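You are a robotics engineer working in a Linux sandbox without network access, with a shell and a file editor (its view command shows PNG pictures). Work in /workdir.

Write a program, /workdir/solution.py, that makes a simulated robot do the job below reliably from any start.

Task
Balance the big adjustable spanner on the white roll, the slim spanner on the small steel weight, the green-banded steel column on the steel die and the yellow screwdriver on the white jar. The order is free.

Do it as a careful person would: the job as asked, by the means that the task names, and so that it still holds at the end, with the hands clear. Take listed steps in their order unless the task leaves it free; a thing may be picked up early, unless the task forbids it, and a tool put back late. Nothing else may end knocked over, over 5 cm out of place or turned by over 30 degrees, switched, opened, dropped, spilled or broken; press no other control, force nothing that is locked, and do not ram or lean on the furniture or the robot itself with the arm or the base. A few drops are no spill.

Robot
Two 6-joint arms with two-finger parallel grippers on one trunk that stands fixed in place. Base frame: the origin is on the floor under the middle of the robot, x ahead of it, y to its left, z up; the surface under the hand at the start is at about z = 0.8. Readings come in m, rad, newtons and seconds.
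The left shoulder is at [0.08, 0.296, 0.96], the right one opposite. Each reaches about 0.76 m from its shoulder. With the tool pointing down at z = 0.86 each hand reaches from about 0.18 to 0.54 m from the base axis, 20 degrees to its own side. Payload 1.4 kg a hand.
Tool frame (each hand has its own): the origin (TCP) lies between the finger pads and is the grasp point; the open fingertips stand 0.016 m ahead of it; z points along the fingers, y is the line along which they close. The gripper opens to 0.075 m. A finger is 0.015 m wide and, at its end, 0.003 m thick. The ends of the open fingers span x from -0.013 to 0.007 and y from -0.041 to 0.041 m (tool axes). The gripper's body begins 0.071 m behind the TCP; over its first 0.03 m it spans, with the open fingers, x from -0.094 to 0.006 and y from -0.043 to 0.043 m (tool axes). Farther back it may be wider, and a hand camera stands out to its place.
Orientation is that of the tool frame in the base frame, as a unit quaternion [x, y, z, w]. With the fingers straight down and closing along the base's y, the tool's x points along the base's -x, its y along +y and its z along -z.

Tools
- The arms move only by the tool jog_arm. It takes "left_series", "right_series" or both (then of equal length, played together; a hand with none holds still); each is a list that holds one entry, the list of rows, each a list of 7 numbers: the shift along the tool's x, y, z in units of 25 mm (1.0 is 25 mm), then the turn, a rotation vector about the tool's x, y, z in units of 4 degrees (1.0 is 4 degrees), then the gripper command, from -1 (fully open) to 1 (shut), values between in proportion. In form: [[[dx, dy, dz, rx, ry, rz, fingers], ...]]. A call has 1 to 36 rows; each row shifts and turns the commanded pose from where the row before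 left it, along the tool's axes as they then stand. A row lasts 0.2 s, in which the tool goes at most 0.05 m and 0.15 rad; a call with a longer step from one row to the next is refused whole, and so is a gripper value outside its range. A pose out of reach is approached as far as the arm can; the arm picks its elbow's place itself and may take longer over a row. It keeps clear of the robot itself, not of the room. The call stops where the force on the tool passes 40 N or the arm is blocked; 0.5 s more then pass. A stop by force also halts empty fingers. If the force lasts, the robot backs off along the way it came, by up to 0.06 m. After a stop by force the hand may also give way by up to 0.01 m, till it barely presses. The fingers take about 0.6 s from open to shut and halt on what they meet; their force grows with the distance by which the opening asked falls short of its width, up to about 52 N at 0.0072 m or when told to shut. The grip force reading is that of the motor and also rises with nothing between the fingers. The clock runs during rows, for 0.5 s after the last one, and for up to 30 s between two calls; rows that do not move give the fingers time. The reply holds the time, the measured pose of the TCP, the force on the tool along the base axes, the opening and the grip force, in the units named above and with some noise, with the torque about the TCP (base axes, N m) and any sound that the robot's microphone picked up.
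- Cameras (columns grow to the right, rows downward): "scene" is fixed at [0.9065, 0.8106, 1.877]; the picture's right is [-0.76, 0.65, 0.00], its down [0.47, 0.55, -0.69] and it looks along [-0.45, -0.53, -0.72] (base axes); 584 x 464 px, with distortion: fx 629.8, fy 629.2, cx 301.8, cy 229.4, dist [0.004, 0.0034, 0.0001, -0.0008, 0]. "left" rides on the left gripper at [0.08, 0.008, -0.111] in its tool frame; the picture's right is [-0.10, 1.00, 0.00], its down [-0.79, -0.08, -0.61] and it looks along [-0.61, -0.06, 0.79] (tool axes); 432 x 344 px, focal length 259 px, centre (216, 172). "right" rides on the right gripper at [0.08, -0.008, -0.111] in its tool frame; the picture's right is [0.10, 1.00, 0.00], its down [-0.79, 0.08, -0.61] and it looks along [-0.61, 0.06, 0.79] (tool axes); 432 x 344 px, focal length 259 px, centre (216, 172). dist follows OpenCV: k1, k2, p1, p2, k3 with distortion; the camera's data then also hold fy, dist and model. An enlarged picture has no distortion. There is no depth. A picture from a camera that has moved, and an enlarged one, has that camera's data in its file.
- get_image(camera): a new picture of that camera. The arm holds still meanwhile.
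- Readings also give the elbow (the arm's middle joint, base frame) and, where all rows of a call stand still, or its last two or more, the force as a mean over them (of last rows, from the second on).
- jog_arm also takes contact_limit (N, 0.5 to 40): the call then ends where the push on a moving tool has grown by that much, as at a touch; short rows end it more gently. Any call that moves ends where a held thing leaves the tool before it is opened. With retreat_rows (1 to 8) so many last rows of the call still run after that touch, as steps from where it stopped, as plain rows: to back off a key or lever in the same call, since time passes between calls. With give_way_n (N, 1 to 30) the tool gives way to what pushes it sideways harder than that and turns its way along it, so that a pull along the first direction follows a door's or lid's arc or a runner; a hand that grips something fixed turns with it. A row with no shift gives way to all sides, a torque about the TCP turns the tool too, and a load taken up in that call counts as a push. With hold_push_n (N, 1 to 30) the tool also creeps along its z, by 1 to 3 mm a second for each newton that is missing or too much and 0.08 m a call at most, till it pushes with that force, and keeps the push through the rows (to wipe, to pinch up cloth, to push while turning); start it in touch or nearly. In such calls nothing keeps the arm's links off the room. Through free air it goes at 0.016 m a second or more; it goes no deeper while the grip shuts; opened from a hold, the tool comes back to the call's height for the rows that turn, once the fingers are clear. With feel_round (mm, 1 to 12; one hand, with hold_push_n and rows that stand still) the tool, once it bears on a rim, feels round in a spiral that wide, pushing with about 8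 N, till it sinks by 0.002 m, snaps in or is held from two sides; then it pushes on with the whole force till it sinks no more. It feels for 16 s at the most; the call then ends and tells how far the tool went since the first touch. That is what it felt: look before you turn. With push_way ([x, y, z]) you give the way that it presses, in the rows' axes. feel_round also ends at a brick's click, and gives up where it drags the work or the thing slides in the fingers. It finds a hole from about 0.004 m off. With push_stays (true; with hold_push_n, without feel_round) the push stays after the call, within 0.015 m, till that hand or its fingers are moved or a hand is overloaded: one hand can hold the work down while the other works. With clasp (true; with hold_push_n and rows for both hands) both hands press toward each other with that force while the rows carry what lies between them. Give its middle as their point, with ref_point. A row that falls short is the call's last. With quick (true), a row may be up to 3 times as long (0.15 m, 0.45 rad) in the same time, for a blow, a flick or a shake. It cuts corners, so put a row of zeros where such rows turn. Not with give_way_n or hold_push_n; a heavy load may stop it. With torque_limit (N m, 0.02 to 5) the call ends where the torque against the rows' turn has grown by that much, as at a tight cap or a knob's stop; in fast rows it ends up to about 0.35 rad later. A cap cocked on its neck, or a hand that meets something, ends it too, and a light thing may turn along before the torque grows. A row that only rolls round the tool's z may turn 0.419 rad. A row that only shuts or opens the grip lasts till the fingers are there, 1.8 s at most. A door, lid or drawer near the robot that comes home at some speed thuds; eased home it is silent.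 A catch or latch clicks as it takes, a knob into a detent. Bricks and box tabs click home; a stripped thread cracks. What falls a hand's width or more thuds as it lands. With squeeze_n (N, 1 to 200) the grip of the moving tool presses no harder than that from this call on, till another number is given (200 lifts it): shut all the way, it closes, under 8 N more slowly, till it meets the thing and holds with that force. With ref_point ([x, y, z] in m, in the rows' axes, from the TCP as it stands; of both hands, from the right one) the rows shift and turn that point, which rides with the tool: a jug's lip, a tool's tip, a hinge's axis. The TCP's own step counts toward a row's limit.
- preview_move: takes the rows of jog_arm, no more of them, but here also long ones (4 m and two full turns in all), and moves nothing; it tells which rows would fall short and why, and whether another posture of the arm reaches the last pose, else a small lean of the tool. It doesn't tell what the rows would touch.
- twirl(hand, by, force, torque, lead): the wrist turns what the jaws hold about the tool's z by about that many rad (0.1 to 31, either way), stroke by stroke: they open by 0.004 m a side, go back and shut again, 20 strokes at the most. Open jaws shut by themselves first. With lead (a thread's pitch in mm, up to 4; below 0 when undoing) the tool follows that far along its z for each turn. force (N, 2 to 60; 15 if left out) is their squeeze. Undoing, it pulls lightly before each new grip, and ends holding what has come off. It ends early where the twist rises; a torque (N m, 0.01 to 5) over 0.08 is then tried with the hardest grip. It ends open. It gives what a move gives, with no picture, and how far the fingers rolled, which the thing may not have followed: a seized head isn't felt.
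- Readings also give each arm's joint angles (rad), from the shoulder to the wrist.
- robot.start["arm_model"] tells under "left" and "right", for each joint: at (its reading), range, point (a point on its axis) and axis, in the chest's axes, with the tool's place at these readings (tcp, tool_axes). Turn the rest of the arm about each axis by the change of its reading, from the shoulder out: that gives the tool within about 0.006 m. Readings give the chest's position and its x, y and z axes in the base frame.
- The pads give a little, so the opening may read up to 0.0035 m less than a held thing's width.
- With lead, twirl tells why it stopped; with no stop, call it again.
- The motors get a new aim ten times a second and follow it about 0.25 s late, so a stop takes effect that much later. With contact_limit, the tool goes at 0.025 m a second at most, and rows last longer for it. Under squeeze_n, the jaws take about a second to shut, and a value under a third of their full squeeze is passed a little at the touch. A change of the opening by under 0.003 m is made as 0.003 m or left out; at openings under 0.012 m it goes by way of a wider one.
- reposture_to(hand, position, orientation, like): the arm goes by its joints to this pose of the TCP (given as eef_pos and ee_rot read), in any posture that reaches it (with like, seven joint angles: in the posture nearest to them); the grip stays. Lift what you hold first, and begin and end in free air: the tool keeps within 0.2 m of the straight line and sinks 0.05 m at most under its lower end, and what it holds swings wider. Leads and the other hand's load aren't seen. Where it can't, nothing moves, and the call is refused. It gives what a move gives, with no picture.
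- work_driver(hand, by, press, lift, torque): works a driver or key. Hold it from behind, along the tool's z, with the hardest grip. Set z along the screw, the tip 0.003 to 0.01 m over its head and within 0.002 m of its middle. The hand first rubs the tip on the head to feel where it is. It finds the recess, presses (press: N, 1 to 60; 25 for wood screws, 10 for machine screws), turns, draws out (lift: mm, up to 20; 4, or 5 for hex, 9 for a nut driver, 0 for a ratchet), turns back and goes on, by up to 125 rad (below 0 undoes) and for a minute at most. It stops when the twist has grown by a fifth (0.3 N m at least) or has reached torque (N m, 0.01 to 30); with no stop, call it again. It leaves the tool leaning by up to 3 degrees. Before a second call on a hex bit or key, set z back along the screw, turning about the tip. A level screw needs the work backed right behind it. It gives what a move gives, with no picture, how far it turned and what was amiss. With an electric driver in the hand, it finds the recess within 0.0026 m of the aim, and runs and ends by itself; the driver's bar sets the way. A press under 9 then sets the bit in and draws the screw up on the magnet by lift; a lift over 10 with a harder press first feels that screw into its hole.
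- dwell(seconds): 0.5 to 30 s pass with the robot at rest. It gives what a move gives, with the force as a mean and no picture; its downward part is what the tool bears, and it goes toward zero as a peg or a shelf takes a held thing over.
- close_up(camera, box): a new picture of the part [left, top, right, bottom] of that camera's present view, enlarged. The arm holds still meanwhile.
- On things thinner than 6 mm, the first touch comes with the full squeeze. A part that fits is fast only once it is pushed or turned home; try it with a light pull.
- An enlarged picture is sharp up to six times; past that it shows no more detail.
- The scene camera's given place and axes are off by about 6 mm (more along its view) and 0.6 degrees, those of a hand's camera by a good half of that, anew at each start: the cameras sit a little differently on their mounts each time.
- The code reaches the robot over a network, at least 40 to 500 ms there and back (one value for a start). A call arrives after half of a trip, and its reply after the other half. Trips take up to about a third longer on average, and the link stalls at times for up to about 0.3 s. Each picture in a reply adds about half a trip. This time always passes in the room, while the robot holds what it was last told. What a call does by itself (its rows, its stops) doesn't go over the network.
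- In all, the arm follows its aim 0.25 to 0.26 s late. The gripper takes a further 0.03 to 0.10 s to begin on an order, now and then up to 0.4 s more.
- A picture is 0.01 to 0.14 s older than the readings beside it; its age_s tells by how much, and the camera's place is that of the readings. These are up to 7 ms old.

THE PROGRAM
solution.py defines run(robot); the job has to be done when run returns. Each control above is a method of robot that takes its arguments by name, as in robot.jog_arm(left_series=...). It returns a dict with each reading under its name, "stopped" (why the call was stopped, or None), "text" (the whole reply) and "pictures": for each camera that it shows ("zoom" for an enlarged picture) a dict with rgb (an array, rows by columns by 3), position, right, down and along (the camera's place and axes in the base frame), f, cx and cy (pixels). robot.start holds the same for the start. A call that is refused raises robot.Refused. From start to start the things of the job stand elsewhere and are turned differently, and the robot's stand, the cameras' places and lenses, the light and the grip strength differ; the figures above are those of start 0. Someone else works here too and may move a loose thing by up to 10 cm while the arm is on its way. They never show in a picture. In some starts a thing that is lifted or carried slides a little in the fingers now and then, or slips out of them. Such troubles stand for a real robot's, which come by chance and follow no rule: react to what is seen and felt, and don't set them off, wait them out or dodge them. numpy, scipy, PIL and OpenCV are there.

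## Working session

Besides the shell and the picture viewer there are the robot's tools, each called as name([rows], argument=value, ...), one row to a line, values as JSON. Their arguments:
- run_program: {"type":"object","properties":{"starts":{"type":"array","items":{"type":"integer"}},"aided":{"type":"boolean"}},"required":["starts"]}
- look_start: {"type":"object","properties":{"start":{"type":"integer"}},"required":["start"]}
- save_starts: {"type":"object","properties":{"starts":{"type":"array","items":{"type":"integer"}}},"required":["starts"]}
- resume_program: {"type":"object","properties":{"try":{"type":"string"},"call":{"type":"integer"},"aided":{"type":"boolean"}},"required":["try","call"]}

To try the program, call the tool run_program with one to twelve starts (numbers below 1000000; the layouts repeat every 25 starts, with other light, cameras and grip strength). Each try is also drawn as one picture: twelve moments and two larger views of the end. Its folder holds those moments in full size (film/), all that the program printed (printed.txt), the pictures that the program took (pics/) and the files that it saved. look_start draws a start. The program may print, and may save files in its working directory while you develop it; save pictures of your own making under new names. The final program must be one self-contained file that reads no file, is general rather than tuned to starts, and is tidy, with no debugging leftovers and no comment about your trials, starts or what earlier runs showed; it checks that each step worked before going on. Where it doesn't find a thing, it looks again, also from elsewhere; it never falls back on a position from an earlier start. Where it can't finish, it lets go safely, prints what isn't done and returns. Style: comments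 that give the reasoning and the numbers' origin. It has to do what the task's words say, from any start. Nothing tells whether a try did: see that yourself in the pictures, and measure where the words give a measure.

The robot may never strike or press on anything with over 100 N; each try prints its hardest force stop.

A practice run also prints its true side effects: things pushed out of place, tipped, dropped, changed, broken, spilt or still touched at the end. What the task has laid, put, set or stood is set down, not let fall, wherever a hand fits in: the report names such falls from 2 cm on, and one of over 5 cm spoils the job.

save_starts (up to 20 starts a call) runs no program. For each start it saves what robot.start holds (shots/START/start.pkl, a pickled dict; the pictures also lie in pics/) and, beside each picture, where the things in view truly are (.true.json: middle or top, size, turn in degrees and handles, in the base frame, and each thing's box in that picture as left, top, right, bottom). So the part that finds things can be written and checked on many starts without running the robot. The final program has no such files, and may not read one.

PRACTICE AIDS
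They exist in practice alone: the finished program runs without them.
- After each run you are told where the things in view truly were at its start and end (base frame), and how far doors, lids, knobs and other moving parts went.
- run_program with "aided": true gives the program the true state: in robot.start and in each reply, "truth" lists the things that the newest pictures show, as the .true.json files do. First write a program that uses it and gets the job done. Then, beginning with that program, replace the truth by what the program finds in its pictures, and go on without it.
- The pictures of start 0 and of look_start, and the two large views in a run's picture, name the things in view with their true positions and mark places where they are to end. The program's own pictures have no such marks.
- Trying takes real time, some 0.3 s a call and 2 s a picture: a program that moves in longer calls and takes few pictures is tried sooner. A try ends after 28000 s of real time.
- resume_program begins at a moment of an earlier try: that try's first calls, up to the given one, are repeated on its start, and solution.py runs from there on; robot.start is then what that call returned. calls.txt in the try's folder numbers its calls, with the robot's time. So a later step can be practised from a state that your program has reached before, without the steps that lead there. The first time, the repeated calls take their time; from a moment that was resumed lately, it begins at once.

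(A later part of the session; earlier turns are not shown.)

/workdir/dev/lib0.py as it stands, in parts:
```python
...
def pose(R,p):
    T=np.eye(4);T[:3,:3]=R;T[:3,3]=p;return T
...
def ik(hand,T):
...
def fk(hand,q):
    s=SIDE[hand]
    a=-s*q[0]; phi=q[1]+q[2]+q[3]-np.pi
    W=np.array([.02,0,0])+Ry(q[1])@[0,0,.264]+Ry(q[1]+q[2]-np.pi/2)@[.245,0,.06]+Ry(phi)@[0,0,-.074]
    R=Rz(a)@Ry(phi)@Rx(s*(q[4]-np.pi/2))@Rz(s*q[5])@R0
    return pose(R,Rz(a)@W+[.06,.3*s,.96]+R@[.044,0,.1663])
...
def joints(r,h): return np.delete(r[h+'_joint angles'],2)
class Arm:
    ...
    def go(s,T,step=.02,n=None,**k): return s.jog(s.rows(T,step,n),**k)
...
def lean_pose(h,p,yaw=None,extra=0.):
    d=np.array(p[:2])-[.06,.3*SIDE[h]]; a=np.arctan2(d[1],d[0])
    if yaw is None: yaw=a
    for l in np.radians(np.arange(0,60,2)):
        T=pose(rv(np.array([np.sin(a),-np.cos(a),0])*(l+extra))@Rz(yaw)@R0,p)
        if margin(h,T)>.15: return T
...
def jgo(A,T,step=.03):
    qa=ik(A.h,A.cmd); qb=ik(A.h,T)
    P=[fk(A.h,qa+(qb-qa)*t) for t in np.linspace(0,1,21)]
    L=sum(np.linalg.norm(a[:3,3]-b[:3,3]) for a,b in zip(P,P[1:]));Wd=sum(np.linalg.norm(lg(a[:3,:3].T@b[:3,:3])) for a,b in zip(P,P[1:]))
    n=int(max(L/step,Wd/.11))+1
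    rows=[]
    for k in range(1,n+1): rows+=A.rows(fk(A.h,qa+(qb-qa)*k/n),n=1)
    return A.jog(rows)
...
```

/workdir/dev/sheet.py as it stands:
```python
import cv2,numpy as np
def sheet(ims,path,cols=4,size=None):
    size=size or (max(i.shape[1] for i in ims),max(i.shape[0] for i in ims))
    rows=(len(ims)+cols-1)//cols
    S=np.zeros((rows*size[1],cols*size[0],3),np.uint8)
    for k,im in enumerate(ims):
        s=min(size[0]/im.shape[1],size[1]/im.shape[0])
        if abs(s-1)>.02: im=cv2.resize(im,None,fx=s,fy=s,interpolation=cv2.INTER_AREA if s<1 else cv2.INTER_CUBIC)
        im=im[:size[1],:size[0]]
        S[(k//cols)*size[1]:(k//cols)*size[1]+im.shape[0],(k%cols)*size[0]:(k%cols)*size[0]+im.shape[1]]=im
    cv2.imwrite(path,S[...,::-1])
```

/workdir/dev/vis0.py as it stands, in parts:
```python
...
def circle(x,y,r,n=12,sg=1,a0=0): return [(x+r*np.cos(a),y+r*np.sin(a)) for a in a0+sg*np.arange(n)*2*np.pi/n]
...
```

run_program(starts=[3,19], aided=true)

```text
start 3: the program ran to its end; ended at 126 s after 50 calls; force stops 0; side effects: none; picture: runs/008_start3/film.png
truly, at the start (base frame, m): adjustable spanner middle [0.366, -0.04, 0.808], turned -72.0 degrees; label roll middle [0.368, -0.298, 0.82], turned 60.0 degrees; spanner middle [0.36, 0.167, 0.804], turned -127.0 degrees; test weight middle [0.542, 0.061, 0.823], turned 46.0 degrees; green-banded steel column middle [0.574, -0.012, 0.807], turned -170.0 degrees; pellet die middle [0.519, -0.097, 0.833], turned 155.0 degrees; flat screwdriver middle [0.544, 0.247, 0.815], turned -90.0 degrees; blending jar middle [0.409, 0.395, 0.842], turned -66.0 degrees; columns drawer middle [0.5, 0.1, 0.622], slid to 0.0 (shut 0.0, open 0.38)
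truly, at the end (base frame, m): adjustable spanner middle [0.366, -0.04, 0.808], turned -72.0 degrees; label roll middle [0.368, -0.298, 0.82], turned 60.0 degrees; spanner middle [0.36, 0.167, 0.804], turned -127.0 degrees; test weight middle [0.542, 0.061, 0.823], turned 46.0 degrees; green-banded steel column middle [0.574, -0.012, 0.807], turned -170.0 degrees; pellet die middle [0.519, -0.097, 0.833], turned 155.0 degrees; flat screwdriver middle [0.544, 0.247, 0.815], turned -90.0 degrees; blending jar middle [0.409, 0.395, 0.842], turned -66.0 degrees; pen middle [0.68, -0.007, 0.805], turned -90.0 degrees; columns drawer middle [0.5, 0.1, 0.622], slid to 0.0 (shut 0.0, open 0.38); middle monitor panel middle [0.788, -0.342, 1.04], turned to -0.1 degrees (shut -4.0, open 18.0); computer mouse middle [0.739, 0.268, 0.819], turned -75.0 degrees; middle monitor middle [0.81, -0.342, 0.949], turned -90.0 degrees; data computer middle [1.005, -0.228, 0.895], turned -90.0 degrees
truly, parts that move: columns drawer slides from 0 (shut) to 380 (open) mm: 0 at the start, 0 to 0 on the way, 0 at the end; middle monitor panel turns from -4 (shut) to 18 (open) degrees: -0.1 at the start, -0.1 to -0.1 on the way, -0.1 at the end
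slow [0.1 0.6 3.5] [0.76 0.39 0.96] [  2.6 -13.3   4.3  -4.8   3.9   5.5] [1.  1.8 2.7 2.4 1.6 2.5] creep [-0.1  0.  -0.1]
fast [0.6 0.9 4.3] [0.74 0.47 0.64] [  2.8 -12.9   0.   -2.8   3.3   7.1] [1.4 2.2 2.  2.5 1.8 1.3] creep [-0.1 -0.1 -0.2]
none [-0.7 -0.4 -0.1] [1.2  0.93 1.91] [ 0.3 -3.   5.2 -2.1  4.   5.1] [2.6 8.5 6.7 3.  0.  3.2] creep [-0.1 -0.1 -0.1]
slow [-0.5  0.9  4.1] [0.76 0.57 3.26] [  3.1 -14.3  14.9 -11.2   6.5   4.9] [1.5 5.3 6.4 5.  2.7 1.8] creep [ 0.2 -0.1  0.2]
fast [0.5 1.7 7.2] [0.71 0.76 1.9 ] [ 3.7 -8.7 -6.1  0.4  6.7  5.3] [0.9 3.6 4.3 5.1 1.1 2.2] creep [ 0.1 -0.1 -0.1]
none [-0.1  0.  -6. ] [1.06 1.31 6.14] [ 1.5 15.1 -9.3  6.7  6.7  6.3] [ 2.4 10.5 10.8  7.9  3.1  3.1] creep [ 0.  -0.2  0.1]

start 19: the program ran to its end; ended at 124 s after 50 calls; force stops 0; side effects: none; picture: runs/008_start19/film.png
truly, at the start (base frame, m): adjustable spanner middle [0.353, -0.2, 0.808], turned 95.0 degrees; label roll middle [0.356, -0.383, 0.82], turned 29.0 degrees; spanner middle [0.395, -0.036, 0.804], turned -162.0 degrees; test weight middle [0.481, 0.083, 0.823], turned -29.0 degrees; green-banded steel column middle [0.529, -0.242, 0.807], turned 9.0 degrees; pellet die middle [0.485, -0.151, 0.833], turned -106.0 degrees; flat screwdriver middle [0.604, 0.066, 0.815], turned 98.0 degrees; blending jar middle [0.491, 0.172, 0.842], turned 133.0 degrees
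truly, at the end (base frame, m): adjustable spanner middle [0.353, -0.2, 0.808], turned 95.0 degrees; label roll middle [0.356, -0.383, 0.82], turned 29.0 degrees; spanner middle [0.395, -0.036, 0.804], turned -162.0 degrees; test weight middle [0.481, 0.083, 0.823], turned -29.0 degrees; green-banded steel column middle [0.529, -0.242, 0.807], turned 9.0 degrees; pellet die middle [0.485, -0.151, 0.833], turned -106.0 degrees; flat screwdriver middle [0.604, 0.066, 0.815], turned 98.0 degrees; blending jar middle [0.491, 0.172, 0.842], turned 133.0 degrees; pen middle [0.68, -0.08, 0.805], turned -90.0 degrees; middle monitor panel middle [0.788, -0.292, 1.04], turned to -0.1 degrees (shut -4.0, open 18.0); middle monitor middle [0.81, -0.292, 0.949], turned -90.0 degrees; columns drawer middle [0.5, 0.15, 0.622], slid to 0.0 (shut 0.0, open 0.38); computer mouse middle [0.739, 0.318, 0.819], turned -75.0 degrees; data computer middle [1.005, -0.178, 0.895], turned -90.0 degrees
truly, parts that move: middle monitor panel turns from -4 (shut) to 18 (open) degrees: -0.1 at the start, -0.1 to -0.1 on the way, -0.1 at the end; columns drawer slides from 0 (shut) to 380 (open) mm: 0 at the start, 0 to 0 on the way, 0 at the end
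slow [0.3 0.5 3.1] [0.51 0.53 0.53] [ 2.1 -9.3  0.2 -1.5  3.3  5.5] [1.3 2.2 3.7 2.2 1.4 3.2] creep [ 0.   0.  -0.1]
fast [ 0.6 -0.2  3.9] [0.48 0.78 0.72] [ -0.1 -12.7   1.8  -3.7   2.7   4.2] [2.4 2.9 4.1 2.9 1.8 1.8] creep [ 0.  -0.1 -0.4]
none [-0.2 -0.4  0.5] [1.82 1.43 1.5 ] [ 1.2 -2.4  1.7 -0.4  5.4  1.5] [ 3.8  8.9 10.1  3.9  0.9  4.7] creep [-0.7  0.1 -1.1]
slow [-0.4  0.9  5.1] [0.39 0.5  1.83] [ 2.6 -7.3 -3.5  3.3  5.   5.8] [1.4 2.7 8.4 5.6 3.2 1.4] creep [ 0.1 -0.2 -0.2]
fast [-0.1  1.1  5.3] [1.06 0.53 2.05] [  2.8 -10.    2.1  -2.7   5.5   5.9] [ 0.8  7.8 12.7  6.   2.3  2.1] creep [ 0.1 -0.2 -0.4]
none [-0.8 -0.  -4.9] [0.96 1.06 4.97] [ 0.6  5.8  4.7 -1.5  1.5  4.2] [ 2.1 10.  11.4  6.7  1.9  2.9] creep [-0.1 -0.2  0. ]
```

```bash
cd /workdir; cat > dev/exp4.py <<'E'
def run(robot):
    log=[]
    h='right';A=Arm(robot,h)
    for p,yaw,ex in (([.42,-.25,.95],0.3,0),([.6,-.05,.94],None,.05)):
        T0=lean_pose(h,p,yaw,ex); jgo(A,T0); q=ik(h,T0)
        for j,st in ((0,.001),(1,.002),(2,.002),(3,.0015),(4,.0015)):
            for sg in [1]*22+[-1]*22:
                q=q+np.eye(6)[j]*st*sg; A.go(fk(h,q),n=1); log.append((j,q,ik(h,A.T),joints(A.r,h),A.cmd[:3,3],A.T[:3,3],A.r[h+'_ft_force']))
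        T=fk(h,q)
        for sg in [-1]*30+[1]*20:
            T=pose(T[:3,:3],T[:3,3]+[0,0,.001*sg]); A.go(T,n=1); log.append((6,ik(h,T),ik(h,A.T),joints(A.r,h),A.cmd[:3,3],A.T[:3,3],A.r[h+'_ft_force']))
    pickle.dump(log,open('log.pkl','wb'))
E
cat dev/lib0.py dev/exp4.py > solution.py
cat > dev/plot.py <<'E'
import cv2,numpy as np
COL=[(220,0,0),(0,150,0),(0,0,220),(200,120,0),(160,0,160),(0,150,150),(0,0,0)]
def plot(series,title='',size=(420,300)):
    im=np.full((size[1],size[0],3),255,'u1'); al=np.concatenate([np.asarray(s,float) for s in series]); lo,hi=al.min(),al.max()+1e-9
    for s,c in zip(series,COL):
        P=np.c_[np.linspace(10,size[0]-10,len(s)),size[1]-10-(np.asarray(s)-lo)/(hi-lo)*(size[1]-35)].astype(int)
        cv2.polylines(im,[P],False,c,1,cv2.LINE_AA)
        for p in P: cv2.circle(im,tuple(map(int,p)),2,c,-1)
    cv2.putText(im,'%s [%.1f, %.1f]'%(title,lo,hi),(5,15),0,.5,(0,0,0),1); return im
E
```

```text
(no output)
```

run_program(starts=[3], aided=true)

```text
start 3: the program ran to its end; ended at 580 s after 542 calls; force stops 0; side effects: none; picture: runs/009_start3/film.png
truly, at the start (base frame, m): adjustable spanner middle [0.366, -0.04, 0.808], turned -72.0 degrees; label roll middle [0.368, -0.298, 0.82], turned 60.0 degrees; spanner middle [0.36, 0.167, 0.804], turned -127.0 degrees; test weight middle [0.542, 0.061, 0.823], turned 46.0 degrees; green-banded steel column middle [0.574, -0.012, 0.807], turned -170.0 degrees; pellet die middle [0.519, -0.097, 0.833], turned 155.0 degrees; flat screwdriver middle [0.544, 0.247, 0.815], turned -90.0 degrees; blending jar middle [0.409, 0.395, 0.842], turned -66.0 degrees; columns drawer middle [0.5, 0.1, 0.622], slid to 0.0 (shut 0.0, open 0.38)
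truly, at the end (base frame, m): adjustable spanner middle [0.366, -0.04, 0.808], turned -72.0 degrees; label roll middle [0.368, -0.298, 0.82], turned 60.0 degrees; spanner middle [0.36, 0.167, 0.804], turned -127.0 degrees; test weight middle [0.542, 0.061, 0.823], turned 46.0 degrees; green-banded steel column middle [0.574, -0.012, 0.807], turned -170.0 degrees; pellet die middle [0.464, -0.07, 0.833], turned 157.0 degrees; flat screwdriver middle [0.544, 0.247, 0.815], turned -90.0 degrees; blending jar middle [0.409, 0.395, 0.842], turned -66.0 degrees; pen middle [0.68, -0.007, 0.805], turned -90.0 degrees; columns drawer middle [0.5, 0.1, 0.622], slid to 0.0 (shut 0.0, open 0.38); middle monitor panel middle [0.788, -0.342, 1.04], turned to -0.1 degrees (shut -4.0, open 18.0); computer mouse middle [0.739, 0.268, 0.819], turned -75.0 degrees; middle monitor middle [0.81, -0.342, 0.949], turned -90.0 degrees; data computer middle [1.005, -0.228, 0.895], turned -90.0 degrees
truly, parts that move: columns drawer slides from 0 (shut) to 380 (open) mm: 0 at the start, 0 to 0 on the way, 0 at the end; middle monitor panel turns from -4 (shut) to 18 (open) degrees: -0.1 at the start, -0.1 to -0.1 on the way, -0.1 at the end
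```

```bash
cd /workdir; cat > dev/t4.py <<'E'
import sys,pickle,itertools; sys.path.insert(0,'dev')
from sheet import *
from plot import *
L=pickle.load(open('runs/009_start3/log.pkl','rb')); ims=[]
for j,g in itertools.groupby(L,key=lambda l:l[0]):
    g=list(g); qc,qi,qr,pc,pr,F=(np.array([l[k] for l in g]) for k in range(1,7))
    if j<6: ims.append(plot([(qc-qc[0])[:,j]*1e3,(qr-qc[0])[:,j]*1e3]+[(qr-qr[0])[:,k]*1e3 for k in range(5) if k!=j],'joint %d'%j))
    else: ims+=[plot([(pc-pc[0])[:,2]*1e3]+[(pr-pc[0])[:,k]*1e3 for k in (2,0,1)],'z cmd, z, x, y'),plot([(qr-qc)[:,k]*1e3 for k in range(6)],'q-qc'),plot(list(F.T),'F')]
sheet(ims,'viz/a.png',4)
E
python3 dev/t4.py
```

```text
(no output)
```

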